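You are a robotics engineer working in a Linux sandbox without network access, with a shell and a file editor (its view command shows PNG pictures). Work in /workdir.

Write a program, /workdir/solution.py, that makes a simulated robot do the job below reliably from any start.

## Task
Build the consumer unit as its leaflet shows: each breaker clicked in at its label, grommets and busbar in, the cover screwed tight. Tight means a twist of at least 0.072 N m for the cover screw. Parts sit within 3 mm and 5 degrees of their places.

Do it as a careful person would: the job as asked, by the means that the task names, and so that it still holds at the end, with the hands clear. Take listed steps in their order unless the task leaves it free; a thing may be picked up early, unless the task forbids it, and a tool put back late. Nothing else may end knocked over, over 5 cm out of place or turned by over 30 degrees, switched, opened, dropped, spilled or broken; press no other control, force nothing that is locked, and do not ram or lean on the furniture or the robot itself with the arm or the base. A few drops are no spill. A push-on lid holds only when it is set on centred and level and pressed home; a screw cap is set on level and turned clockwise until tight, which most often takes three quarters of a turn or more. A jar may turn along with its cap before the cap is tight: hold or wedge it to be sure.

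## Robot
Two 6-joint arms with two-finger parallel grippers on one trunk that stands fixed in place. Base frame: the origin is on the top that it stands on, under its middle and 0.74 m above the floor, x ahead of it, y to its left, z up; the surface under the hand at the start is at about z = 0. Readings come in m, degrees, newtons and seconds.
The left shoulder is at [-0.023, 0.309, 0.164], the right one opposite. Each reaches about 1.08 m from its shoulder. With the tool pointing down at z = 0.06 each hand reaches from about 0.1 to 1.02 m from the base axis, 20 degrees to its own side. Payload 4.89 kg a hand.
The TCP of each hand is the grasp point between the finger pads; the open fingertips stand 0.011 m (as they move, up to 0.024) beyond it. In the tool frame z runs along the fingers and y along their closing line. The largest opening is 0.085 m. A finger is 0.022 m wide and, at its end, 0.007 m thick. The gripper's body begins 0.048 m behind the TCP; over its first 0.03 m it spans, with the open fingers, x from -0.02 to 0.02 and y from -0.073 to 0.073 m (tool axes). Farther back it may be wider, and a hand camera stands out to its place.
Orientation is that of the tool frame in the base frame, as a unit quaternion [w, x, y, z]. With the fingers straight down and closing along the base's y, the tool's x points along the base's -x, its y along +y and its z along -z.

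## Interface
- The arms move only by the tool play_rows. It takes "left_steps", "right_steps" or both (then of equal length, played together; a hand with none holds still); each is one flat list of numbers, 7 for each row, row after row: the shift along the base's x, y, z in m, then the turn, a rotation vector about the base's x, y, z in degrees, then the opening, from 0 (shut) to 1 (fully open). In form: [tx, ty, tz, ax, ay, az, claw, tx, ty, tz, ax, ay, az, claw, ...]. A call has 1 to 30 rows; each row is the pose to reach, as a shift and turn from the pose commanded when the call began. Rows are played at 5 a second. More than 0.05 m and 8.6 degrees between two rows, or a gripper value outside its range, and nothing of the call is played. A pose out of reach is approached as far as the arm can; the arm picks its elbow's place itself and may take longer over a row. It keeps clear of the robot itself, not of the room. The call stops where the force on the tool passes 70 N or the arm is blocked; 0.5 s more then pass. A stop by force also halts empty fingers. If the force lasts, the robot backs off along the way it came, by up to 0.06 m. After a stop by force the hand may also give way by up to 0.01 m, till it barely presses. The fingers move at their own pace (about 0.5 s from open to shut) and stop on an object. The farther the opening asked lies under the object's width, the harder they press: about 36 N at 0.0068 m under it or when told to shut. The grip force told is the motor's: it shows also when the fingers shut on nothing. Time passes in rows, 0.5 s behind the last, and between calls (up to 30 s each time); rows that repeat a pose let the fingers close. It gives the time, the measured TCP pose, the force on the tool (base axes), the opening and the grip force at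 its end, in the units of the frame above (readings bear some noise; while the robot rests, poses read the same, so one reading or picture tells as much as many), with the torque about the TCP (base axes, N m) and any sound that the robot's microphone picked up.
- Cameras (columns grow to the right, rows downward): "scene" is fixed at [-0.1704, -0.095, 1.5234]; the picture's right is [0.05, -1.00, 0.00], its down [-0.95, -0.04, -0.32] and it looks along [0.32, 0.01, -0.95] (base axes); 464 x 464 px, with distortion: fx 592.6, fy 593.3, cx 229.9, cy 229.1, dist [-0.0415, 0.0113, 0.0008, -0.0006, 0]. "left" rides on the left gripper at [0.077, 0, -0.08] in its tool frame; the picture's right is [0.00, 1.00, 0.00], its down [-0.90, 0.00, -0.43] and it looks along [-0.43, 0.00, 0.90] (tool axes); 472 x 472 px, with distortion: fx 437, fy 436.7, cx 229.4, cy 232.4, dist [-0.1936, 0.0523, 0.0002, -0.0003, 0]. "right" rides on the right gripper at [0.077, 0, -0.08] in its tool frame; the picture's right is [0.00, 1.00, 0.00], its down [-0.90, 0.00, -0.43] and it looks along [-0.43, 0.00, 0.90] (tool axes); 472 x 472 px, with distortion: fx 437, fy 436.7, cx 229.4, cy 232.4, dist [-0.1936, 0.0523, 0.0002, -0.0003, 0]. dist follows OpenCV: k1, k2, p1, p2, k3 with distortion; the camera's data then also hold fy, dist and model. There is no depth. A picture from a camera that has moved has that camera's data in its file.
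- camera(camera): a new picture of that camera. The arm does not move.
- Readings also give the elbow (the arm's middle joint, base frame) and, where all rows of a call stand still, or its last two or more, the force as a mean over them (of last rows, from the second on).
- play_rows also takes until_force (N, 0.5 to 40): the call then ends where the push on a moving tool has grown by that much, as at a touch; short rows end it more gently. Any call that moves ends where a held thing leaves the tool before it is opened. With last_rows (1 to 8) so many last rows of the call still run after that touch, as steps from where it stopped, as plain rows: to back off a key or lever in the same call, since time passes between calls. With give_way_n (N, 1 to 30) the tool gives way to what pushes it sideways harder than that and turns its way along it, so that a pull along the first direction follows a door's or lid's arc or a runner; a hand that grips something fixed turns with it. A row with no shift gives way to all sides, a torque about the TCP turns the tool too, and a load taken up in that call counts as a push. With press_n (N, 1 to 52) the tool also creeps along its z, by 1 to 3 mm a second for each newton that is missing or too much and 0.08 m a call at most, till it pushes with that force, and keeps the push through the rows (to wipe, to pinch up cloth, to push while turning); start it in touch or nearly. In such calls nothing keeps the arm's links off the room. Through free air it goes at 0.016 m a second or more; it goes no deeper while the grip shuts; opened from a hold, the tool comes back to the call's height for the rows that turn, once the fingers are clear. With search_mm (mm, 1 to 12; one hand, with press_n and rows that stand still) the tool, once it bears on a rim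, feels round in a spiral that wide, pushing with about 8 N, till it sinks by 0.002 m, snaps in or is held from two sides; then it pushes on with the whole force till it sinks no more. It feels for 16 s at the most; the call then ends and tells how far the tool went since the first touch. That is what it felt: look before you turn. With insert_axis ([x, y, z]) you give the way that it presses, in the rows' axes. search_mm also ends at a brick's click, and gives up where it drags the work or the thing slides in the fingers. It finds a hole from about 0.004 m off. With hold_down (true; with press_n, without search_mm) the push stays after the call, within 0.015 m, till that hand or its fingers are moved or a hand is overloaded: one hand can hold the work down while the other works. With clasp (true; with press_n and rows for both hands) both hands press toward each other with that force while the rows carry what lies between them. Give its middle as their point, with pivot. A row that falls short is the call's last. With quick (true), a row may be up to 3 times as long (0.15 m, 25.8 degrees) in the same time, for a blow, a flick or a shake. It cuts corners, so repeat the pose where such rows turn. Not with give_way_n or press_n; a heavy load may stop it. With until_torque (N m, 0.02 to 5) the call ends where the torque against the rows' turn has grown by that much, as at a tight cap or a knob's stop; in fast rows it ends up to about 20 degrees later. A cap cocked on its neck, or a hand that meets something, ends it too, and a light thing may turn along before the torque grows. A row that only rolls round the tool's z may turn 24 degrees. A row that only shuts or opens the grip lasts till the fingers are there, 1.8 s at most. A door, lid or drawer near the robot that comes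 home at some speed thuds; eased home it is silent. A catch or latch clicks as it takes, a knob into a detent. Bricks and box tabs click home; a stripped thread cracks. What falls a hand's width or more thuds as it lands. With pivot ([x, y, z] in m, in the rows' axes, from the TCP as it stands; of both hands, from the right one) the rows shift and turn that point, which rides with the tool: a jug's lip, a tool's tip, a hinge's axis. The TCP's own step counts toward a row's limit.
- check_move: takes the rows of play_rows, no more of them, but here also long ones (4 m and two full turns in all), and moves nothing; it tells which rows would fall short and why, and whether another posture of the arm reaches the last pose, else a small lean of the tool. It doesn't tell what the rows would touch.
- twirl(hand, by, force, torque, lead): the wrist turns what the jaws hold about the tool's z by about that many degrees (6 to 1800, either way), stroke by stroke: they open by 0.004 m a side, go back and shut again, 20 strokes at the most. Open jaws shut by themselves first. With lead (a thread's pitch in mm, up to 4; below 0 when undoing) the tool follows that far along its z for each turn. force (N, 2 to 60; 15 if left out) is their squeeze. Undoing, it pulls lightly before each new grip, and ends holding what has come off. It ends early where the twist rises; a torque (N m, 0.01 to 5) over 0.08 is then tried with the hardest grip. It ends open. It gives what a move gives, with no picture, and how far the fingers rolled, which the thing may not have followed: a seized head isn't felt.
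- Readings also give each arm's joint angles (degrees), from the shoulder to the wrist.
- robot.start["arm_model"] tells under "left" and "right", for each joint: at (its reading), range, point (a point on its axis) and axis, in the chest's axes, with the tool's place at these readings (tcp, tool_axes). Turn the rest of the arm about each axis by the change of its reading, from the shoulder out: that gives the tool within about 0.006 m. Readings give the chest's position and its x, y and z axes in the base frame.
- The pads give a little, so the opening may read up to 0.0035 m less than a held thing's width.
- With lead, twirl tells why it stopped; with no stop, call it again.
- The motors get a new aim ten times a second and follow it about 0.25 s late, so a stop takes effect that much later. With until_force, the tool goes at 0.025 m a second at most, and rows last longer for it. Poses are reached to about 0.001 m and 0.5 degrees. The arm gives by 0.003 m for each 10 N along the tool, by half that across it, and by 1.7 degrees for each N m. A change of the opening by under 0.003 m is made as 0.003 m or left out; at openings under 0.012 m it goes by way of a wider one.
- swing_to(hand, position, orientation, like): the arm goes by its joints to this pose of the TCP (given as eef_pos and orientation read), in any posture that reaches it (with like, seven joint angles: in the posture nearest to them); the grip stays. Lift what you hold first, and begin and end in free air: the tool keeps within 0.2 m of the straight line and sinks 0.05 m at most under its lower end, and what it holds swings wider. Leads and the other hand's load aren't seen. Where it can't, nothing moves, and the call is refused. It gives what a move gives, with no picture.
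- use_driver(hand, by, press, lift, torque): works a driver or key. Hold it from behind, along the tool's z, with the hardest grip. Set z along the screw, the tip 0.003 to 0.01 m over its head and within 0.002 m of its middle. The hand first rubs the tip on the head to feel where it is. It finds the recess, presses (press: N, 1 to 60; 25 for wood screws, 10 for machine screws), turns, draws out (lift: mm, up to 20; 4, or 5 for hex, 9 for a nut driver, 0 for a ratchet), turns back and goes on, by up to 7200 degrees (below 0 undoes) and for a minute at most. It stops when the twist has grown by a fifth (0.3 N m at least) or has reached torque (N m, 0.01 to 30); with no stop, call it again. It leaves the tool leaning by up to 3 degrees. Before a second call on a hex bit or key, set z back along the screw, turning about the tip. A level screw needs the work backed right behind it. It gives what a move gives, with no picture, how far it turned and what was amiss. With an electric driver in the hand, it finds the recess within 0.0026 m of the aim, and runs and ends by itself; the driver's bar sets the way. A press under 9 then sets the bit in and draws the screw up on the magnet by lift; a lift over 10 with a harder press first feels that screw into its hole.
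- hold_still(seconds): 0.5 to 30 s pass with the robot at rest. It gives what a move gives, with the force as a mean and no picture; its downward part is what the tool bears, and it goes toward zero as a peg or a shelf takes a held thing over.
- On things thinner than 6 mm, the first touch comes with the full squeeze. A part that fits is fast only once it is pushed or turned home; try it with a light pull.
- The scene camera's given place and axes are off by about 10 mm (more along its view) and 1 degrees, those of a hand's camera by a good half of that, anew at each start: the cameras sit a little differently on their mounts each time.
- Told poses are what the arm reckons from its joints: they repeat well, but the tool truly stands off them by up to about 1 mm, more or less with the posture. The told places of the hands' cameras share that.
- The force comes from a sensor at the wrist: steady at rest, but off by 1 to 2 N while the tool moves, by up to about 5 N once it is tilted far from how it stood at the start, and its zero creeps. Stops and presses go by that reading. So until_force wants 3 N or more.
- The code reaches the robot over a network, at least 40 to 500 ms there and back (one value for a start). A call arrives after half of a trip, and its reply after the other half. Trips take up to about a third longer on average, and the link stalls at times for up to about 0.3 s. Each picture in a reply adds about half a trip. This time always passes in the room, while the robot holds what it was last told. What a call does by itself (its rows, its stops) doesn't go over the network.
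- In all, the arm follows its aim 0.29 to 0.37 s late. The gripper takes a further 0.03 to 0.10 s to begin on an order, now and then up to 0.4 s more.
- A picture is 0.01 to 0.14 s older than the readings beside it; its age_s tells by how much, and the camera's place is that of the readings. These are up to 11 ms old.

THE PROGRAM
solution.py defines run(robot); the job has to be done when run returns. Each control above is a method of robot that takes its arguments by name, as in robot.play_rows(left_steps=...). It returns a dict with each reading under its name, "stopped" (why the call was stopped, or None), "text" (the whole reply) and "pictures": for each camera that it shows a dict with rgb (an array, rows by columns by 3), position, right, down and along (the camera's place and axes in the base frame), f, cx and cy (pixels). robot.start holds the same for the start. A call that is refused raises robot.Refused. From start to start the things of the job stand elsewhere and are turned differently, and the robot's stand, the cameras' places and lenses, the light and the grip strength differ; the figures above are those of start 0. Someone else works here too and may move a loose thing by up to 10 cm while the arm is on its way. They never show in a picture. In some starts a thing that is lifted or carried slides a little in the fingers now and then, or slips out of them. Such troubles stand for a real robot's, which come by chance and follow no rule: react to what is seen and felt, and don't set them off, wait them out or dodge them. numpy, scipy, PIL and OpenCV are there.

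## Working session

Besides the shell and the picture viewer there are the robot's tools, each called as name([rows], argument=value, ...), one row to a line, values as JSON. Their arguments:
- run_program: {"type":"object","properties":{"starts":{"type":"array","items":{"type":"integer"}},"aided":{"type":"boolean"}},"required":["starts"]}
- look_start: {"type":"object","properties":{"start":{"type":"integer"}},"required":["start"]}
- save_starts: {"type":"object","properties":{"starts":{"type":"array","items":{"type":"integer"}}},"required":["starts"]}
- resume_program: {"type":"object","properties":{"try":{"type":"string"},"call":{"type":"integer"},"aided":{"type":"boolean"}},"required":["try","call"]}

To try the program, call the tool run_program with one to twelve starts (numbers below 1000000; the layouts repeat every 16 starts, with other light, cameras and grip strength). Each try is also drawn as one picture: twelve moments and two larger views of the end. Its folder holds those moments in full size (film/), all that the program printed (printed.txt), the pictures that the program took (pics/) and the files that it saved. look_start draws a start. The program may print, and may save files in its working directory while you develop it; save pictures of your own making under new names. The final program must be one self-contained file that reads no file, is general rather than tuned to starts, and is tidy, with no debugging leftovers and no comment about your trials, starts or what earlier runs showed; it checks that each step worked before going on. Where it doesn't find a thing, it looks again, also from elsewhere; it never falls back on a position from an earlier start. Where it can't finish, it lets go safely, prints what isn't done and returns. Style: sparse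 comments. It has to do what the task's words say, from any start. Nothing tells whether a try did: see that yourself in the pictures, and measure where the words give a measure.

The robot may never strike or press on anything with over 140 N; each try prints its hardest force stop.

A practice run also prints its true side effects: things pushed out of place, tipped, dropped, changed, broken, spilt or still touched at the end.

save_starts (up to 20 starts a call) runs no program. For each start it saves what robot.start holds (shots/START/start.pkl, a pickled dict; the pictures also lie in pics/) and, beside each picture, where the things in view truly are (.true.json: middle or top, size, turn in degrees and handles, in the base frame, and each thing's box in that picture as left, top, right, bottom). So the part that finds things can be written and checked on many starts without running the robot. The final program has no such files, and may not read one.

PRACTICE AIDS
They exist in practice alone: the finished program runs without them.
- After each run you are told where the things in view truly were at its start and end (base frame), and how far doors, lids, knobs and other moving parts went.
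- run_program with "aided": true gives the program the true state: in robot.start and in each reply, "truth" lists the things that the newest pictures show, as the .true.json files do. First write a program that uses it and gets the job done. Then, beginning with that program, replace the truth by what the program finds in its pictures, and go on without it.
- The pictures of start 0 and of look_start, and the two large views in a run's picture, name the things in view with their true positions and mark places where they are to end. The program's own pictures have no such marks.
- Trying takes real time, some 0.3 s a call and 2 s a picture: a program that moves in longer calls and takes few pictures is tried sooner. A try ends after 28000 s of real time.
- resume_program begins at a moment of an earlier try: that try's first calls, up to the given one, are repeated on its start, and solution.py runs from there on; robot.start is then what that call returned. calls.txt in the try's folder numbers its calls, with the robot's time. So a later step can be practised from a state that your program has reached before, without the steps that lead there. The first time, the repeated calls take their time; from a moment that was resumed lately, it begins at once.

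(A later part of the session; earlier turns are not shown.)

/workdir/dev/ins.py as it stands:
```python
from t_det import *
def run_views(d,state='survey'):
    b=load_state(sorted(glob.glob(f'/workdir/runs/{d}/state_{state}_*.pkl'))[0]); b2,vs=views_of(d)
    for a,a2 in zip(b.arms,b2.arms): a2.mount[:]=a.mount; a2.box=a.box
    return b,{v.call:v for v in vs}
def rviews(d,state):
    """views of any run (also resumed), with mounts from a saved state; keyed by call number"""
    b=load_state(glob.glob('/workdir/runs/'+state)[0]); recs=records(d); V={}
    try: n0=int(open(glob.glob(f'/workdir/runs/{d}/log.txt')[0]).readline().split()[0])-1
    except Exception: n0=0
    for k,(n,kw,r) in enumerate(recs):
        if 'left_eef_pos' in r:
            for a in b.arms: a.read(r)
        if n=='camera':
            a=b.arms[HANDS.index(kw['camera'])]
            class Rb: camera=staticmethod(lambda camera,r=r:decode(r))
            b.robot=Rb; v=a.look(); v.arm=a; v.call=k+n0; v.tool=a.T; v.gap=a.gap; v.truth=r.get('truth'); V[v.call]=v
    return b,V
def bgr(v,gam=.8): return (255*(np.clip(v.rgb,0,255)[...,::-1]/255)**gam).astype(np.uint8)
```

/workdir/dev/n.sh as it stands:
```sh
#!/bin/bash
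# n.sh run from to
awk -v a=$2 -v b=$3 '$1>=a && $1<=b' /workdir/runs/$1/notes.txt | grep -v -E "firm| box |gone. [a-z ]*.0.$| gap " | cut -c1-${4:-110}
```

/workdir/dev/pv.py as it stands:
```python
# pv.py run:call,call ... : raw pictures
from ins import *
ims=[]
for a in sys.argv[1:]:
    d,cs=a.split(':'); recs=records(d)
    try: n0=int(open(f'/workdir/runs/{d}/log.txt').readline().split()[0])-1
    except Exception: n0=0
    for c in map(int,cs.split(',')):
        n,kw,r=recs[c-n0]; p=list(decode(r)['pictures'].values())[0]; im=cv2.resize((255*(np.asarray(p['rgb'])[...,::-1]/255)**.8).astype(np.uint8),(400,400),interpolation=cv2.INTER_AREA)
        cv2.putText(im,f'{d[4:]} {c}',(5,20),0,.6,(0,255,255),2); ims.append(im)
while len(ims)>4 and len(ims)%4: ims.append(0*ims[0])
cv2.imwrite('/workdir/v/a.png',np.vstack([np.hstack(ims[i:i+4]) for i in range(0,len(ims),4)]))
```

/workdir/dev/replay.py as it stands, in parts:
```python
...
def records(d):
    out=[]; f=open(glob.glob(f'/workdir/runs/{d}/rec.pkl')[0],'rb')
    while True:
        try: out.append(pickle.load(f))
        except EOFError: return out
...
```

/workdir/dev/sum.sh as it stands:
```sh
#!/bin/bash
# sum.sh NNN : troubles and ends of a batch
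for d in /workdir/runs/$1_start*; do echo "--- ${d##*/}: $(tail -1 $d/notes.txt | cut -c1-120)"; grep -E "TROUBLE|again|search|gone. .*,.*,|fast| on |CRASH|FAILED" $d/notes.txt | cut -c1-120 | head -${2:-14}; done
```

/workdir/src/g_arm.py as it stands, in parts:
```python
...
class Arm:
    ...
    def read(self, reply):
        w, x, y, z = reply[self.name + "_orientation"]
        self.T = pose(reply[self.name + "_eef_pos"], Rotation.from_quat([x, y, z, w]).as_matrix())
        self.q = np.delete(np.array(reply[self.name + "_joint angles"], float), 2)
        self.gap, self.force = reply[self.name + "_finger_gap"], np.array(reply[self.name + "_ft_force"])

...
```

run_program(starts=[32,33,36,39,40,41,42,44], aided=true)

```text
start 32: the program ran to its end; ended at 286 s after 112 calls; force stops 0; side effects: none; picture: runs/029_start32/film.png
truly, at the start (base frame, m): comb busbar middle [0.121, 0.03, 0.014], turned 97.0 degrees; cable grommet middle [0.248, 0.208, 0.015], turned -46.0 degrees; cable grommet middle [0.084, 0.134, 0.015], turned -62.0 degrees; cable grommet middle [0.175, 0.102, 0.015], turned 36.0 degrees; consumer unit cover middle [0.376, 0.268, 0.013], turned -92.0 degrees; main switch middle [0.485, -0.407, 0.018], turned 166.0 degrees; earth leakage breaker middle [0.183, -0.152, 0.018], turned 86.0 degrees; oven breaker middle [0.184, -0.325, 0.041], turned -94.0 degrees; hob breaker middle [0.436, -0.18, 0.041], turned -83.0 degrees; socket breaker middle [0.371, -0.32, 0.041], turned -82.0 degrees; fan breaker middle [0.188, -0.236, 0.041], turned -96.0 degrees; lighting breaker middle [0.303, -0.24, 0.041], turned -104.0 degrees; blanking piece middle [0.235, -0.376, 0.036], turned -106.0 degrees; electric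 cross screwdriver middle [0.492, -0.271, 0.159], turned -72.0 degrees; way bar (green end pushed in: it drives in; red: o middle [0.488, -0.273, 0.108], slid to 0.005 (shut -0.005, open 0.005); electric cross screwdriver shaft middle [0.493, -0.271, 0.055], turned to 0.0 degrees (shut 0.0, open 360.0)
truly, at the end (base frame, m): comb busbar middle [0.121, 0.03, 0.014], turned 97.0 degrees; cable grommet middle [0.248, 0.208, 0.015], turned -46.0 degrees; cable grommet middle [0.084, 0.134, 0.015], turned -62.0 degrees; cable grommet middle [0.175, 0.102, 0.015], turned 36.0 degrees; consumer unit cover middle [0.376, 0.268, 0.013], turned -92.0 degrees; main switch middle [0.485, -0.407, 0.018], turned 166.0 degrees; earth leakage breaker middle [0.183, -0.152, 0.018], turned 86.0 degrees; oven breaker middle [0.184, -0.325, 0.041], turned -94.0 degrees; hob breaker middle [0.436, -0.18, 0.041], turned -83.0 degrees; socket breaker middle [0.371, -0.32, 0.041], turned -82.0 degrees; fan breaker middle [0.188, -0.236, 0.041], turned -96.0 degrees; lighting breaker middle [0.303, -0.24, 0.041], turned -104.0 degrees; blanking piece middle [0.235, -0.376, 0.036], turned -106.0 degrees; cover screw middle [0.176, 0.471, 0.003], turned -19.0 degrees; cover screw middle [0.131, 0.235, 0.003], turned 109.0 degrees
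truly, parts that move: way bar (green end pushed in: it drives in; red: o slides from -5 (shut) to 5 (open) mm: 5 at the start, 5 to 5 on the way, 5 at the end; electric cross screwdriver shaft turns from 0 (shut) to 360 (open) degrees: 0 at the start, 0 to 0 on the way, 0 at the end
FAILED finding the parts can't find the busbar

start 33: the program ran to its end; ended at 1383 s after 483 calls; force stops 0; side effects: none; picture: runs/029_start33/film.png
truly, at the start (base frame, m): comb busbar middle [0.121, -0.15, 0.014], turned -179.0 degrees; cable grommet middle [0.179, 0.254, 0.015], turned 123.0 degrees; cable grommet middle [0.244, 0.178, 0.015], turned -133.0 degrees; cable grommet middle [0.115, 0.008, 0.015], turned -24.0 degrees; consumer unit cover middle [0.375, 0.305, 0.013], turned -81.0 degrees; main switch middle [0.234, -0.488, 0.018], turned -167.0 degrees; earth leakage breaker middle [0.133, -0.244, 0.018], turned -26.0 degrees; hob breaker middle [0.348, -0.188, 0.041], turned -95.0 degrees; socket breaker middle [0.386, -0.424, 0.041], turned -72.0 degrees; fan breaker middle [0.251, -0.236, 0.041], turned -92.0 degrees; blanking piece middle [0.26, -0.388, 0.036], turned -67.0 degrees; consumer unit leaflet middle [0.584, 0.132, 0.133], turned -91.0 degrees; electric cross screwdriver middle [0.482, -0.302, 0.159], turned -85.0 degrees; tool block middle [0.483, -0.301, 0.035], turned -85.0 degrees; box leaflet middle [0.831, -0.19, 0.133], turned 90.0 degrees
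truly, at the end (base frame, m): consumer unit cover middle [0.355, -0.015, 0.09], turned -90.0 degrees; main switch middle [0.355, 0.057, 0.058], turned -90.0 degrees; earth leakage breaker middle [0.355, 0.021, 0.058], turned -90.0 degrees; oven breaker middle [0.355, -0.006, 0.058], turned -90.0 degrees; hob breaker middle [0.355, -0.024, 0.058], turned -90.0 degrees; socket breaker middle [0.355, -0.042, 0.058], turned -90.0 degrees; fan breaker middle [0.355, -0.06, 0.058], turned -90.0 degrees; lighting breaker middle [0.355, -0.077, 0.058], turned -90.0 degrees; blanking piece middle [0.355, -0.096, 0.053], turned 90.0 degrees; cover screw middle [0.355, -0.119, 0.081], turned 167.0 degrees
truly, parts that move: electric cross screwdriver shaft turns from 0 (shut) to 360 (open) degrees: 0 at the start, -4819.1 to 0 on the way, -4819.1 at the end; way bar (green end pushed in: it drives in; red: o slides from -5 (shut) to 5 (open) mm: 5 at the start, 5 to 5 on the way, 5 at the end

start 36: the program ran to its end; ended at 1434 s after 470 calls; force stops 0; side effects: none; picture: runs/029_start36/film.png
truly, at the start (base frame, m): comb busbar middle [0.161, -0.038, 0.014], turned -83.0 degrees; cable grommet middle [0.145, 0.254, 0.015], turned 129.0 degrees; cable grommet middle [0.094, 0.112, 0.015], turned 75.0 degrees; cable grommet middle [0.098, 0.013, 0.015], turned -172.0 degrees; consumer unit cover middle [0.35, 0.3, 0.013], turned -106.0 degrees; main switch middle [0.347, -0.442, 0.018], turned -132.0 degrees; earth leakage breaker middle [0.092, -0.128, 0.018], turned 18.0 degrees; oven breaker middle [0.21, -0.208, 0.041], turned -71.0 degrees; hob breaker middle [0.44, -0.195, 0.041], turned -103.0 degrees; socket breaker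 middle [0.366, -0.362, 0.041], turned -111.0 degrees; lighting breaker middle [0.336, -0.225, 0.041], turned -94.0 degrees; electric cross screwdriver middle [0.502, -0.294, 0.159], turned -80.0 degrees; consumer unit leaflet middle [0.614, 0.016, 0.133], turned -92.0 degrees; way bar (green end pushed in: it drives in; red: o middle [0.498, -0.294, 0.108], slid to 0.005 (shut -0.005, open 0.005); electric cross screwdriver shaft middle [0.503, -0.293, 0.055], turned to 0.0 degrees (shut 0.0, open 360.0); tool block middle [0.503, -0.293, 0.035], turned -80.0 degrees
truly, at the end (base frame, m): consumer unit cover middle [0.355, -0.015, 0.09], turned -90.0 degrees; main switch middle [0.355, 0.057, 0.058], turned -90.0 degrees; earth leakage breaker middle [0.355, 0.021, 0.058], turned -90.0 degrees; oven breaker middle [0.355, -0.006, 0.058], turned -90.0 degrees; hob breaker middle [0.355, -0.024, 0.058], turned -90.0 degrees; socket breaker middle [0.355, -0.042, 0.058], turned -90.0 degrees; fan breaker middle [0.355, -0.06, 0.058], turned -90.0 degrees; lighting breaker middle [0.355, -0.078, 0.058], turned -90.0 degrees; blanking piece middle [0.355, -0.096, 0.053], turned 90.0 degrees; cover screw middle [0.355, -0.119, 0.081], turned 154.0 degrees
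truly, parts that move: way bar (green end pushed in: it drives in; red: o slides from -5 (shut) to 5 (open) mm: 5 at the start, 5 to 5 on the way, 5 at the end; electric cross screwdriver shaft turns from 0 (shut) to 360 (open) degrees: 0 at the start, -4647 to 0 on the way, -4647 at the end

start 39: the program ran to its end; ended at 598 s after 215 calls; force stops 0; side effects: none; picture: runs/029_start39/film.png
truly, at the start (base frame, m): comb busbar middle [0.136, 0.058, 0.014], turned 91.0 degrees; cable grommet middle [0.105, 0.226, 0.015], turned -38.0 degrees; cable grommet middle [0.097, 0.134, 0.015], turned -11.0 degrees; cable grommet middle [0.174, 0.071, 0.015], turned 156.0 degrees; consumer unit cover middle [0.37, 0.322, 0.013], turned 15.0 degrees; main switch middle [0.443, -0.439, 0.018], turned 93.0 degrees; earth leakage breaker middle [0.192, -0.18, 0.018], turned -128.0 degrees; oven breaker middle [0.281, -0.316, 0.041], turned -68.0 degrees; hob breaker middle [0.351, -0.183, 0.041], turned -98.0 degrees; socket breaker middle [0.337, -0.416, 0.041], turned -97.0 degrees; fan breaker middle [0.176, -0.282, 0.041], turned -100.0 degrees; lighting breaker middle [0.348, -0.244, 0.041], turned -94.0 degrees; blanking piece middle [0.306, -0.369, 0.036], turned -91.0 degrees; electric cross screwdriver middle [0.482, -0.281, 0.159], turned -107.0 degrees; way bar (green end pushed in: it drives in; red: o middle [0.478, -0.28, 0.108], slid to 0.005 (shut -0.005, open 0.005); consumer unit leaflet middle [0.614, 0.015, 0.133], turned -90.0 degrees
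truly, at the end (base frame, m): comb busbar middle [0.136, 0.058, 0.014], turned 91.0 degrees; cable grommet middle [0.429, -0.075, 0.067], turned -90.0 degrees; cable grommet middle [0.429, 0.045, 0.067], turned -90.0 degrees; cable grommet middle [0.429, -0.015, 0.067], turned 90.0 degrees; consumer unit cover middle [0.37, 0.322, 0.013], turned 15.0 degrees; main switch middle [0.355, 0.054, 0.059], turned -90.0 degrees; earth leakage breaker middle [0.192, -0.18, 0.018], turned -128.0 degrees; oven breaker middle [0.281, -0.316, 0.041], turned -68.0 degrees; hob breaker middle [0.351, -0.183, 0.041], turned -98.0 degrees; socket breaker middle [0.337, -0.416, 0.041], turned -97.0 degrees; fan breaker middle [0.176, -0.282, 0.041], turned -100.0 degrees; lighting breaker middle [0.348, -0.244, 0.041], turned -94.0 degrees; blanking piece middle [0.306, -0.369, 0.036], turned -91.0 degrees; cover screw middle [0.203, 0.388, 0.004], turned 22.0 degrees; cover screw middle [0.078, 0.263, 0.003], turned -143.0 degrees
truly, parts that move: way bar (green end pushed in: it drives in; red: o slides from -5 (shut) to 5 (open) mm: 5 at the start, 5 to 5 on the way, 5 at the end; electric cross screwdriver shaft turns from 0 (shut) to 360 (open) degrees: 0 at the start, 0 to 0 on the way, -0 at the end
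FAILED main switch can't find the main switch

start 40: the program ran to its end; ended at 1338 s after 531 calls; force stops 0; side effects: none; picture: runs/029_start40/film.png
truly, at the start (base frame, m): comb busbar middle [0.142, 0.056, 0.005], turned -109.0 degrees; cable grommet middle [0.034, 0.186, 0.015], turned -106.0 degrees; cable grommet middle [0.067, 0.109, 0.015], turned 120.0 degrees; cable grommet middle [0.139, 0.123, 0.015], turned -154.0 degrees; consumer unit cover middle [0.376, 0.305, 0.013], turned -92.0 degrees; main switch middle [0.214, -0.086, 0.018], turned -108.0 degrees; earth leakage breaker middle [0.208, -0.171, 0.018], turned 128.0 degrees; oven breaker middle [0.203, -0.263, 0.041], turned -91.0 degrees; hob breaker middle [0.411, -0.154, 0.041], turned -85.0 degrees; socket breaker middle [0.294, -0.364, 0.041], turned -66.0 degrees; fan breaker middle [0.233, -0.223, 0.041], turned -98.0 degrees; lighting breaker middle [0.389, -0.23, 0.041], turned -78.0 degrees; electric cross screwdriver middle [0.515, -0.219, 0.159], turned -91.0 degrees; way bar (green end pushed in: it drives in; red: o middle [0.51, -0.219, 0.108], slid to 0.005 (shut -0.005, open 0.005); electric cross screwdriver shaft middle [0.516, -0.219, 0.055], turned to 0.0 degrees (shut 0.0, open 360.0); tool block middle [0.516, -0.219, 0.035], turned -91.0 degrees
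truly, at the end (base frame, m): cable grommet middle [0.429, -0.025, 0.067], turned -90.0 degrees; cable grommet middle [0.429, 0.095, 0.067], turned 90.0 degrees; cable grommet middle [0.429, 0.035, 0.067], turned -90.0 degrees; consumer unit cover middle [0.355, 0.035, 0.09], turned -90.0 degrees; main switch middle [0.355, 0.107, 0.058], turned -90.0 degrees; earth leakage breaker middle [0.355, 0.071, 0.058], turned -90.0 degrees; oven breaker middle [0.355, 0.044, 0.058], turned -90.0 degrees; hob breaker middle [0.355, 0.026, 0.058], turned -90.0 degrees; socket breaker middle [0.355, 0.008, 0.058], turned -90.0 degrees; fan breaker middle [0.355, -0.01, 0.058], turned -90.0 degrees; lighting breaker middle [0.355, -0.028, 0.058], turned -90.0 degrees; blanking piece middle [0.355, -0.046, 0.053], turned 90.0 degrees; cover screw middle [0.355, -0.069, 0.081], turned 169.0 degrees; cover screw middle [0.355, 0.139, 0.081], turned -132.0 degrees
truly, parts that move: way bar (green end pushed in: it drives in; red: o slides from -5 (shut) to 5 (open) mm: 5 at the start, 5 to 5 on the way, 5 at the end; electric cross screwdriver shaft turns from 0 (shut) to 360 (open) degrees: 0 at the start, 0 to 0 on the way, 0 at the end

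start 41: the program ran to its end; ended at 596 s after 235 calls; force stops 0; side effects: none; picture: runs/029_start41/film.png
truly, at the start (base frame, m): comb busbar middle [0.182, -0.067, 0.005], turned 8.0 degrees; cable grommet middle [0.128, 0.14, 0.015], turned -91.0 degrees; cable grommet middle [0.175, 0.071, 0.015], turned -124.0 degrees; consumer unit cover middle [0.378, 0.325, 0.013], turned -85.0 degrees; main switch middle [0.295, -0.41, 0.018], turned 44.0 degrees; earth leakage breaker middle [0.158, -0.141, 0.018], turned -133.0 degrees; oven breaker middle [0.144, -0.228, 0.041], turned -75.0 degrees; hob breaker middle [0.299, -0.155, 0.041], turned -84.0 degrees; socket breaker middle [0.348, -0.307, 0.041], turned -100.0 degrees; fan breaker middle [0.267, -0.227, 0.041], turned -111.0 degrees; lighting breaker middle [0.387, -0.253, 0.041], turned -68.0 degrees; blanking piece middle [0.189, -0.3, 0.036], turned -96.0 degrees; cover screw middle [0.259, 0.364, 0.004], turned 175.0 degrees; electric cross screwdriver middle [0.508, -0.229, 0.159], turned -71.0 degrees; way bar (green end pushed in: it drives in; red: o middle [0.503, -0.231, 0.108], slid to 0.005 (shut -0.005, open 0.005); electric cross screwdriver shaft middle [0.508, -0.229, 0.055], turned to 0.0 degrees (shut 0.0, open 360.0)
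truly, at the end (base frame, m): comb busbar middle [0.182, -0.067, 0.005], turned 8.0 degrees; cable grommet middle [0.429, -0.025, 0.067], turned -90.0 degrees; cable grommet middle [0.428, 0.095, 0.067], turned -90.0 degrees; cable grommet middle [0.429, 0.035, 0.067], turned -90.0 degrees; consumer unit cover middle [0.378, 0.325, 0.013], turned -85.0 degrees; main switch middle [0.355, 0.107, 0.058], turned -90.0 degrees; earth leakage breaker middle [0.335, 0.045, 0.04], turned -180.0 degrees; oven breaker middle [0.139, -0.228, 0.041], turned -70.0 degrees; hob breaker middle [0.299, -0.155, 0.041], turned -84.0 degrees; fan breaker middle [0.267, -0.227, 0.041], turned -111.0 degrees; blanking piece middle [0.189, -0.3, 0.036], turned -96.0 degrees; cover screw middle [0.259, 0.364, 0.004], turned 175.0 degrees; cover screw middle [0.142, 0.307, 0.003], turned -107.0 degrees
truly, parts that move: way bar (green end pushed in: it drives in; red: o slides from -5 (shut) to 5 (open) mm: 5 at the start, 5 to 5 on the way, 5 at the end; electric cross screwdriver shaft turns from 0 (shut) to 360 (open) degrees: 0 at the start, 0 to 0 on the way, 0 at the end
FAILED earth leakage breaker can't find the earth leakage breaker

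start 42: the program ran to its end; ended at 1566 s after 549 calls; force stops 0; side effects: none; picture: runs/029_start42/film.png
truly, at the start (base frame, m): comb busbar middle [0.16, -0.05, 0.014], turned 83.0 degrees; cable grommet middle [0.12, 0.23, 0.015], turned 90.0 degrees; cable grommet middle [0.11, 0.147, 0.015], turned 113.0 degrees; cable grommet middle [0.247, 0.092, 0.015], turned -47.0 degrees; consumer unit cover middle [0.341, 0.286, 0.013], turned -90.0 degrees; main switch middle [0.09, -0.161, 0.018], turned -116.0 degrees; earth leakage breaker middle [0.252, -0.164, 0.041], turned -163.0 degrees; oven breaker middle [0.189, -0.317, 0.041], turned -96.0 degrees; hob breaker middle [0.387, -0.206, 0.041], turned -110.0 degrees; socket breaker middle [0.396, -0.415, 0.041], turned -59.0 degrees; fan breaker middle [0.342, -0.299, 0.041], turned -92.0 degrees; lighting breaker middle [0.266, -0.253, 0.041], turned -101.0 degrees; blanking piece middle [0.266, -0.397, 0.036], turned -78.0 degrees; electric cross screwdriver middle [0.482, -0.29, 0.159], turned -84.0 degrees; way bar (green end pushed in: it drives in; red: o middle [0.478, -0.291, 0.108], slid to 0.005 (shut -0.005, open 0.005); electric cross screwdriver shaft middle [0.483, -0.29, 0.055], turned to 0.0 degrees (shut 0.0, open 360.0)
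truly, at the end (base frame, m): consumer unit cover middle [0.356, -0.015, 0.09], turned -90.0 degrees; main switch middle [0.355, 0.057, 0.058], turned -90.0 degrees; earth leakage breaker middle [0.355, 0.021, 0.058], turned -90.0 degrees; oven breaker middle [0.355, -0.006, 0.058], turned -90.0 degrees; hob breaker middle [0.355, -0.024, 0.058], turned -90.0 degrees; socket breaker middle [0.355, -0.042, 0.058], turned -90.0 degrees; fan breaker middle [0.355, -0.06, 0.058], turned -90.0 degrees; lighting breaker middle [0.355, -0.078, 0.058], turned -90.0 degrees; blanking piece middle [0.355, -0.096, 0.053], turned 90.0 degrees; cover screw middle [0.355, -0.119, 0.081], turned 115.0 degrees
truly, parts that move: way bar (green end pushed in: it drives in; red: o slides from -5 (shut) to 5 (open) mm: 5 at the start, 5 to 5 on the way, 5 at the end; electric cross screwdriver shaft turns from 0 (shut) to 360 (open) degrees: 0 at the start, -4589.7 to 0 on the way, -4589.7 at the end

start 44: the program ran to its end; ended at 1301 s after 465 calls; force stops 0; side effects: none; picture: runs/029_start44/film.png
truly, at the start (base frame, m): comb busbar middle [0.129, -0.042, 0.014], turned -33.0 degrees; cable grommet middle [0.097, 0.177, 0.015], turned -2.0 degrees; cable grommet middle [0.175, 0.155, 0.015], turned -164.0 degrees; cable grommet middle [0.101, 0.025, 0.015], turned -148.0 degrees; consumer unit cover middle [0.373, 0.295, 0.013], turned -108.0 degrees; main switch middle [0.359, -0.318, 0.041], turned -87.0 degrees; earth leakage breaker middle [0.15, -0.212, 0.018], turned 172.0 degrees; oven breaker middle [0.183, -0.326, 0.041], turned -97.0 degrees; hob breaker middle [0.369, -0.203, 0.041], turned -87.0 degrees; socket breaker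 middle [0.355, -0.419, 0.041], turned -91.0 degrees; fan breaker middle [0.253, -0.274, 0.041], turned -96.0 degrees; lighting breaker middle [0.422, -0.264, 0.041], turned -89.0 degrees; blanking piece middle [0.336, -0.382, 0.036], turned -89.0 degrees; cover screw middle [0.182, 0.401, 0.003], turned 50.0 degrees; cover screw middle [0.119, 0.215, 0.003], turned -166.0 degrees; consumer unit leaflet middle [0.603, 0.121, 0.133], turned -91.0 degrees
truly, at the end (base frame, m): consumer unit cover middle [0.355, -0.015, 0.09], turned -90.0 degrees; main switch middle [0.355, 0.057, 0.058], turned -90.0 degrees; earth leakage breaker middle [0.355, 0.021, 0.058], turned -90.0 degrees; oven breaker middle [0.355, -0.006, 0.058], turned -90.0 degrees; hob breaker middle [0.355, -0.024, 0.058], turned -90.0 degrees; socket breaker middle [0.355, -0.042, 0.058], turned -90.0 degrees; fan breaker middle [0.355, -0.06, 0.058], turned -90.0 degrees; lighting breaker middle [0.355, -0.078, 0.058], turned -90.0 degrees; blanking piece middle [0.355, -0.096, 0.053], turned -90.0 degrees; cover screw middle [0.355, -0.119, 0.081], turned 170.0 degrees
truly, parts that move: way bar (green end pushed in: it drives in; red: o slides from -5 (shut) to 5 (open) mm: 5 at the start, 5 to 5 on the way, 5 at the end
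```

```bash
cd /workdir && dev/sum.sh 029 8 | cut -c1-200; dev/n.sh 029_start39 95 215 170; dev/n.sh 029_start41 125 235 170
```

```text
--- 029_start32: 110 == FAILED finding the parts can't find the busbar
110 == FAILED finding the parts can't find the busbar
--- 029_start33: 481 == DONE 1376 840 99 386
83 search [0.07, 0.64, 0.08] [0.1, -1.1, 0.2]
119 search [-0.58, 1.18, -0.26] [0.1, -0.3, -0.4]
327 search [0.4, 0.33, 1.17] [0.4, 0.4, -0.5]
--- 029_start36: 468 == DONE 1426 844 94 366
--- 029_start39: 213 == FAILED main switch can't find the main switch
144 TROUBLE the main switch slipped from the fingers
151 search 3 ['main switch'] [0.36, 0.05, 0.13] [-0.01, 0.01, 1.0]
157 search 6 ['main switch'] [0.36, 0.05, 0.13] [-0.01, 0.01, 1.0]
187 search 14 ['main switch'] [0.36, 0.05, 0.13] [-0.01, 0.01, 1.0]
213 search 26 ['main switch'] [0.36, 0.05, 0.13] [-0.01, 0.01, 1.0]
213 == FAILED main switch can't find the main switch
--- 029_start40: 529 == DONE 1331 883 120 372
138 TROUBLE the earth leakage breaker has moved
145 search 3 [] [0.21, -0.17, 0.02] [1.0, 0.0, -0.0]
155 TROUBLE stopped in row 23 (left hand): the held thing left the tool; the commanded pose is now the
156 again the earth leakage breaker slipped from the fingers
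162 search 3 [] [0.2, -0.11, 0.04] [-0.0, 0.0, 1.0]
338 search [0.34, 0.55, 0.14] [-0.8, -0.2, -1.0]
445 TROUBLE the screw slipped from the fingers
--- 029_start41: 233 == FAILED earth leakage breaker can't find the earth leakage breaker
67 search [0.06, -1.04, -0.84] [-0.1, 0.7, 1.0]
164 TROUBLE the earth leakage breaker slipped from the fingers
170 search 3 ['earth leakage breaker'] [0.33, 0.02, 0.17] [0.01, -0.02, 1.0]
176 search 6 ['earth leakage breaker'] [0.33, 0.02, 0.17] [0.01, -0.02, 1.0]
206 search 14 ['earth leakage breaker'] [0.33, 0.02, 0.17] [0.01, -0.02, 1.0]
233 search 26 ['earth leakage breaker'] [0.33, 0.02, 0.17] [0.01, -0.02, 1.0]
233 == FAILED earth leakage breaker can't find the earth leakage breaker
--- 029_start42: 547 == DONE 1558 969 113 374
138 TROUBLE the main switch slipped from the fingers
144 search 3 [] [0.15, -0.2, 0.02] [1.0, 0.0, 0.0]
277 TROUBLE the lighting breaker slipped from the fingers
283 search 3 [] [0.36, -0.26, 0.01] [-1.0, -0.0, -0.0]
318 TROUBLE the lighting breaker slipped from the fingers
325 search 3 [] [0.24, -0.25, 0.04] [-0.0, -0.0, 1.0]
339 search [0.86, 0.36, 1.19] [-0.2, -0.3, 0.5]
359 search [0.63, 2.7, 0.88] [-0.5, 0.3, 1.2]
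--- 029_start44: 463 == DONE 1294 824 94 383
96 search [-0.33, 1.01, -0.33] [0.1, 0.5, -0.1]
97 in hand 0.72 [-1.2, 0.01, -0.14] [-0.29, -0.64, 0.04]
99 touch [-0.25, -0.33, 0.88] [0.3, -0.2, 0.7]
101 press [0.35, -0.43, 0.68] [1.4, -1.7, 5.1] 
104 seated 0.81 92.8 [-0.05, 0.15, 0.34] 0.85
104 == 4 main switch 271 301
104 plan main switch right False -0.75 1.0
107 locate main switch 0.72 [-0.82, 0.07, -0.62] 0.25 
110 locate main switch 0.65 [-0.39, -0.1, 0.11] 0.31 
110 down [0.28, 0.55, -0.62] 0.26
114 in hand 0.76 [0.25, -0.15, -0.29] [-0.13, -0.36, 0.22]
116 set [-0.53, 0.45, 0.38]
118 plan main switch left False 0.23 0.71
121 locate main switch 0.7 [0.71, -0.01, 0.09] 0.59 
124 locate main switch 0.66 [-0.08, -0.25, -0.57] 0.38 
124 down [0.05, 0.09, -0.1] 0.73
128 in hand 0.63 [-1.11, -0.75, 0.91] [-0.17, -0.53, -0.51]
130 set [-0.12, -0.51, 0.99]
132 plan main switch right True 0.3 1.0
135 locate main switch 0.7 [0.21, -0.2, -0.06] 0.28 
138 locate main switch 0.61 [-0.19, 0.09, 0.22] 0.25 
138 down [0.31, -0.22, -0.26] 0.61
143 in hand 0.66 [-0.6, -0.7, 6.1] [0.67, -0.61, -0.49]
144 TROUBLE the main switch slipped from the fingers
151 search 3 ['main switch'] [0.36, 0.05, 0.13] [-0.01, 0.01, 1.0]
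157 search 6 ['main switch'] [0.36, 0.05, 0.13] [-0.01, 0.01, 1.0]
187 search 14 ['main switch'] [0.36, 0.05, 0.13] [-0.01, 0.01, 1.0]
213 search 26 ['main switch'] [0.36, 0.05, 0.13] [-0.01, 0.01, 1.0]
213 == FAILED main switch can't find the main switch
126 locate main switch 0.62 [0.26, -0.2, -0.02] 0.33 
126 down [0.08, -0.17, 0.16] 0.63
130 in hand 0.62 [0.4, -0.6, 4.5] [0.16, 0.42, -0.57]
133 touch [0.39, -0.38, 1.45] [-0.5, 0.1, -1.2]
135 press [0.49, 0.12, 0.15] [-1.1, -0.5, 3.5] snap
138 seated 0.61 269.6 [0.18, -0.18, -0.67] 0.23
138 == 5 earth leakage breaker 341 337
138 plan earth leakage breaker left False 0.37 0.87
143 locate earth leakage breaker 0.65 [-0.58, -0.59, -0.68] 0.52 
146 locate earth leakage breaker 0.0 [0.0, 0.0, 0.0] 0.0 hidden
146 down [0.04, 0.66, 0.49] 0.29
150 in hand 0.68 [-1.6, -0.3, 3.2] [-0.05, -0.14, -0.5]
152 set [0.06, -0.05, 0.6]
154 plan earth leakage breaker right True 0.27 1.0
158 locate earth leakage breaker 0.69 [-0.29, 0.21, 0.16] 0.71 
161 locate earth leakage breaker 0.66 [-0.16, 0.34, 0.27] 0.26 
161 down [0.54, 0.51, 0.06] 0.73
164 TROUBLE the earth leakage breaker slipped from the fingers
170 search 3 ['earth leakage breaker'] [0.33, 0.02, 0.17] [0.01, -0.02, 1.0]
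176 gone? oven breaker [0.48, 0.0]
176 search 6 ['earth leakage breaker'] [0.33, 0.02, 0.17] [0.01, -0.02, 1.0]
206 search 14 ['earth leakage breaker'] [0.33, 0.02, 0.17] [0.01, -0.02, 1.0]
233 search 26 ['earth leakage breaker'] [0.33, 0.02, 0.17] [0.01, -0.02, 1.0]
233 == FAILED earth leakage breaker can't find the earth leakage breaker
```

```bash
cd /workdir/dev && export OMP_NUM_THREADS=1 OPENBLAS_NUM_THREADS=1 && cat > t_slip.py <<'E'
from ins import *
import re
np.set_printoptions(suppress=True,precision=3,linewidth=170)
for d in sorted(glob.glob('/workdir/runs/0[1-9]*')):
    d=d.split('/')[-1]
    if int(d[:3])<int(sys.argv[1]): continue
    try: recs=records(d); n0=int(open(f'/workdir/runs/{d}/log.txt').readline().split()[0])-1
    except Exception: continue
    notes=open(f'/workdir/runs/{d}/notes.txt').read().split('\n')
    t0=None; grabs=0; out=[]
    for k,(n,kw,r) in enumerate(recs):
        if 'left_eef_pos' not in r: continue
        h=next((x[:-6] for x in kw if x.endswith('_steps')),None)
        if not h: continue
        if kw[h+'_steps'][6]==0 and len(kw[h+'_steps'])==21 and not any(kw[h+'_steps'][:3]) and (t0 is None): t0=r['clock']; p0=np.array(r[h+'_eef_pos']); f=r[h+'_gripper_force']; grabs+=1; k0=k
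        if kw[h+'_steps'][6]>0: t0=None
        if 'left the tool' in r['text'] or (t0 and r[h+'_finger_gap']<0.003):
            plan=[l for l in notes if ' plan ' in l and int(l.split()[0])<=k+n0][-1:]
            out.append(f"   {k+n0} grab#{grabs} after {r['clock']-(t0 or 0):.1f}s {k-k0} calls moved {np.array(r[h+'_eef_pos'])-p0} F {f} {plan} {str(r['stopped'])[:20]} {r.get('heard')}"); t0=None
    sl=[l for l in notes if ' in hand ' in l and abs(float(re.findall(r'\[(.*?)\]',l)[0].split(',')[2]))>2.2]
    print(d,'grabs',grabs,'slides',[(l.split()[0],re.findall(r'\[(.*?)\]',l)[0].split(',')[2]) for l in sl]); print('\n'.join(out),end='\n' if out else '')
E
python3 t_slip.py 15 | cut -c1-250
```

```text
015_start12 grabs 0 slides []
016_start12 grabs 0 slides []
017_start12 grabs 0 slides []
019_start12 grabs 1 slides []
020_start12 grabs 0 slides []
021_start12 grabs 2 slides []
022_start0 grabs 28 slides []
022_start1 grabs 19 slides [('212', ' 3.9'), ('338', ' 2.9'), ('357', ' 7.0'), ('376', ' 3.6')]
   244 grab#9 after 1.4s 1 calls moved [-0.001  0.     0.083] F 39.9 ['234 plan oven breaker right True 0.45 1.0'] stopped in row 5 (ri None
   423 grab#18 after 4.3s 2 calls moved [ 0.055 -0.066  0.104] F 39.5 ['408 plan screw right False 0.0559 0.97'] stopped in row 6 (ri thud
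022_start12 grabs 21 slides []
022_start8 grabs 17 slides [('79', ' 7.3')]
023_start10 grabs 20 slides []
   383 grab#18 after 0.0s 0 calls moved [0. 0. 0.] F 22.5 ['370 plan screw left False 2.09 0.64'] None None
023_start2 grabs 10 slides []
   144 grab#6 after 3.7s 2 calls moved [ 0.004 -0.014  0.153] F 39.6 ['135 plan earth leakage breaker right False -0.0568 0.7'] stopped in row 5 (ri thud
   210 grab#10 after 1.6s 1 calls moved [-0.001 -0.     0.102] F 39.7 ['201 plan hob breaker right True 0.49 1.0'] stopped in row 6 (ri None
023_start3 grabs 3 slides []
023_start4 grabs 23 slides [('491', ' 5.6')]
   120 grab#5 after 1.7s 1 calls moved [0.    0.    0.086] F 28.5 ['112 plan main switch right False -0.83 1.0'] stopped in row 5 (ri None
023_start5 grabs 19 slides []
023_start6 grabs 4 slides []
023_start7 grabs 13 slides []
   128 grab#5 after 2.3s 1 calls moved [-0.    -0.     0.113] F 43.2 ['121 plan main switch right False -0.15 0.87'] stopped in row 7 (ri None
023_start9 grabs 24 slides [('130', ' 9.1'), ('302', ' 2.64'), ('351', ' 5.2')]
   318 grab#13 after 2.0s 1 calls moved [ 0.    -0.     0.101] F 27.8 ['310 plan fan breaker right True 0.46 1.0'] stopped in row 6 (ri None
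   370 grab#16 after 6.1s 2 calls moved [0.122 0.137 0.119] F 27.7 ['359 plan blanking piece left True 0.61 1.0'] stopped in row 15 (l thud
   404 grab#18 after 4.8s 2 calls moved [-0.012 -0.048  0.112] F 27.4 ['395 plan busbar right False -0.8 1.0'] stopped in row 8 (ri thud
026_start10 grabs 4 slides []
027_start0 grabs 3 slides []
028_start11 grabs 20 slides []
028_start13 grabs 20 slides []
028_start14 grabs 22 slides [('247', ' 7.2'), ('454', ' 4.4')]
028_start15 grabs 19 slides [('112', ' 4.9'), ('164', ' 4.3'), ('418', ' 4.1')]
028_start2 grabs 19 slides [('115', ' 3.9'), ('131', ' 11.0'), ('170', ' 3.2'), ('189', ' 5.3'), ('242', ' 4.9'), ('317', ' 5.2')]
028_start3 grabs 24 slides [('128', ' 6.1'), ('156', ' 8.0')]
028_start5 grabs 22 slides []
028_start6 grabs 23 slides []
029_start32 grabs 0 slides []
029_start33 grabs 22 slides [('199', ' 3.3')]
029_start36 grabs 21 slides []
029_start39 grabs 6 slides [('143', ' 6.1')]
   144 grab#6 after 17.4s 5 calls moved [-0.125  0.52   0.098] F 38.4 ['132 plan main switch right True 0.3 1.0'] stopped in row 4 (ri thud
029_start40 grabs 22 slides [('63', ' 3.1'), ('247', ' 3.1')]
   155 grab#6 after 10.8s 2 calls moved [-0.033  0.027  0.144] F 31.3 ['145 plan earth leakage breaker left False -0.16 0.86'] stopped in row 23 (l thud
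   445 grab#19 after 5.1s 1 calls moved [-0.001 -0.001  0.106] F 30.9 ['431 plan screw left True 0.97 1.0'] stopped in row 12 (l thud
029_start41 grabs 7 slides [('130', ' 4.5'), ('150', ' 3.2')]
   164 grab#7 after 10.1s 2 calls moved [0.128 0.169 0.129] F 30.7 ['154 plan earth leakage breaker right True 0.27 1.0'] stopped in row 21 (r None
029_start42 grabs 26 slides [('153', ' 3.5'), ('374', ' 2.74')]
   138 grab#6 after 7.2s 2 calls moved [-0.    -0.     0.152] F 30.6 ['130 plan main switch right False 0.87 0.87'] stopped in row 4 (ri thud
   277 grab#14 after 7.3s 2 calls moved [0.068 0.101 0.125] F 30.2 ['269 plan lighting breaker right True 0.44 1.0'] stopped in row 4 (ri thud
   318 grab#17 after 2.7s 1 calls moved [-0.001 -0.001  0.048] F 30.0 ['311 plan lighting breaker right True 0.44 1.0'] stopped in row 6 (ri None
029_start44 grabs 20 slides []
```

```bash
cd /workdir/dev && python3 pv.py 029_start39:138,143,147,151 029_start41:161,166,168,170; python3 - <<'E'
from ins import *
for d,cs in (('029_start39',(140,142,144,145)),('029_start41',(162,163,164))):
    recs=records(d)
    for c in cs:
        n,kw,r=recs[c]
        if n!='camera': print(d,c,{k:v for k,v in kw.items() if 'steps' not in k},r['clock'],r['right_eef_pos'],r['right_finger_gap'],r['right_gripper_force'],r['text'].split('chest axes')[1].split('\n')[1:])
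E
```

```text
029_start39 140 {'until_force': 20} 401.5 [0.48, -0.465, 0.1835] 0.0448 38.1 ['head pan, tilt: [-1.7, 65.3]']
029_start39 142 {} 410.8 [0.3547, 0.0543, 0.1838] 0.0448 38.8 ['head pan, tilt: [-1.7, 65.3]']
029_start39 144 {'until_force': 5} 413.2 [0.3551, 0.0547, 0.1694] 0.0 30.0 ['head pan, tilt: [-1.7, 65.3]', 'heard: thud', 'stopped in row 4 (right hand): the held thing left the tool; the commanded pose is now the measured one']
029_start39 145 {'until_force': 30} 414.8 [0.3547, 0.0539, 0.1836] 0.0 29.8 ['head pan, tilt: [-1.7, 65.3]']
029_start41 162 {} 415.0 [0.1997, -0.1491, 0.072] 0.0447 30.7 []
029_start41 163 {'until_force': 20} 420.3 [0.1994, -0.15, 0.1831] 0.0447 30.5 []
029_start41 164 {} 425.1 [0.3274, 0.0195, 0.2008] 0.0 25.4 ['stopped in row 21 (right hand): the held thing left the tool; the commanded pose is now the measured one']
```

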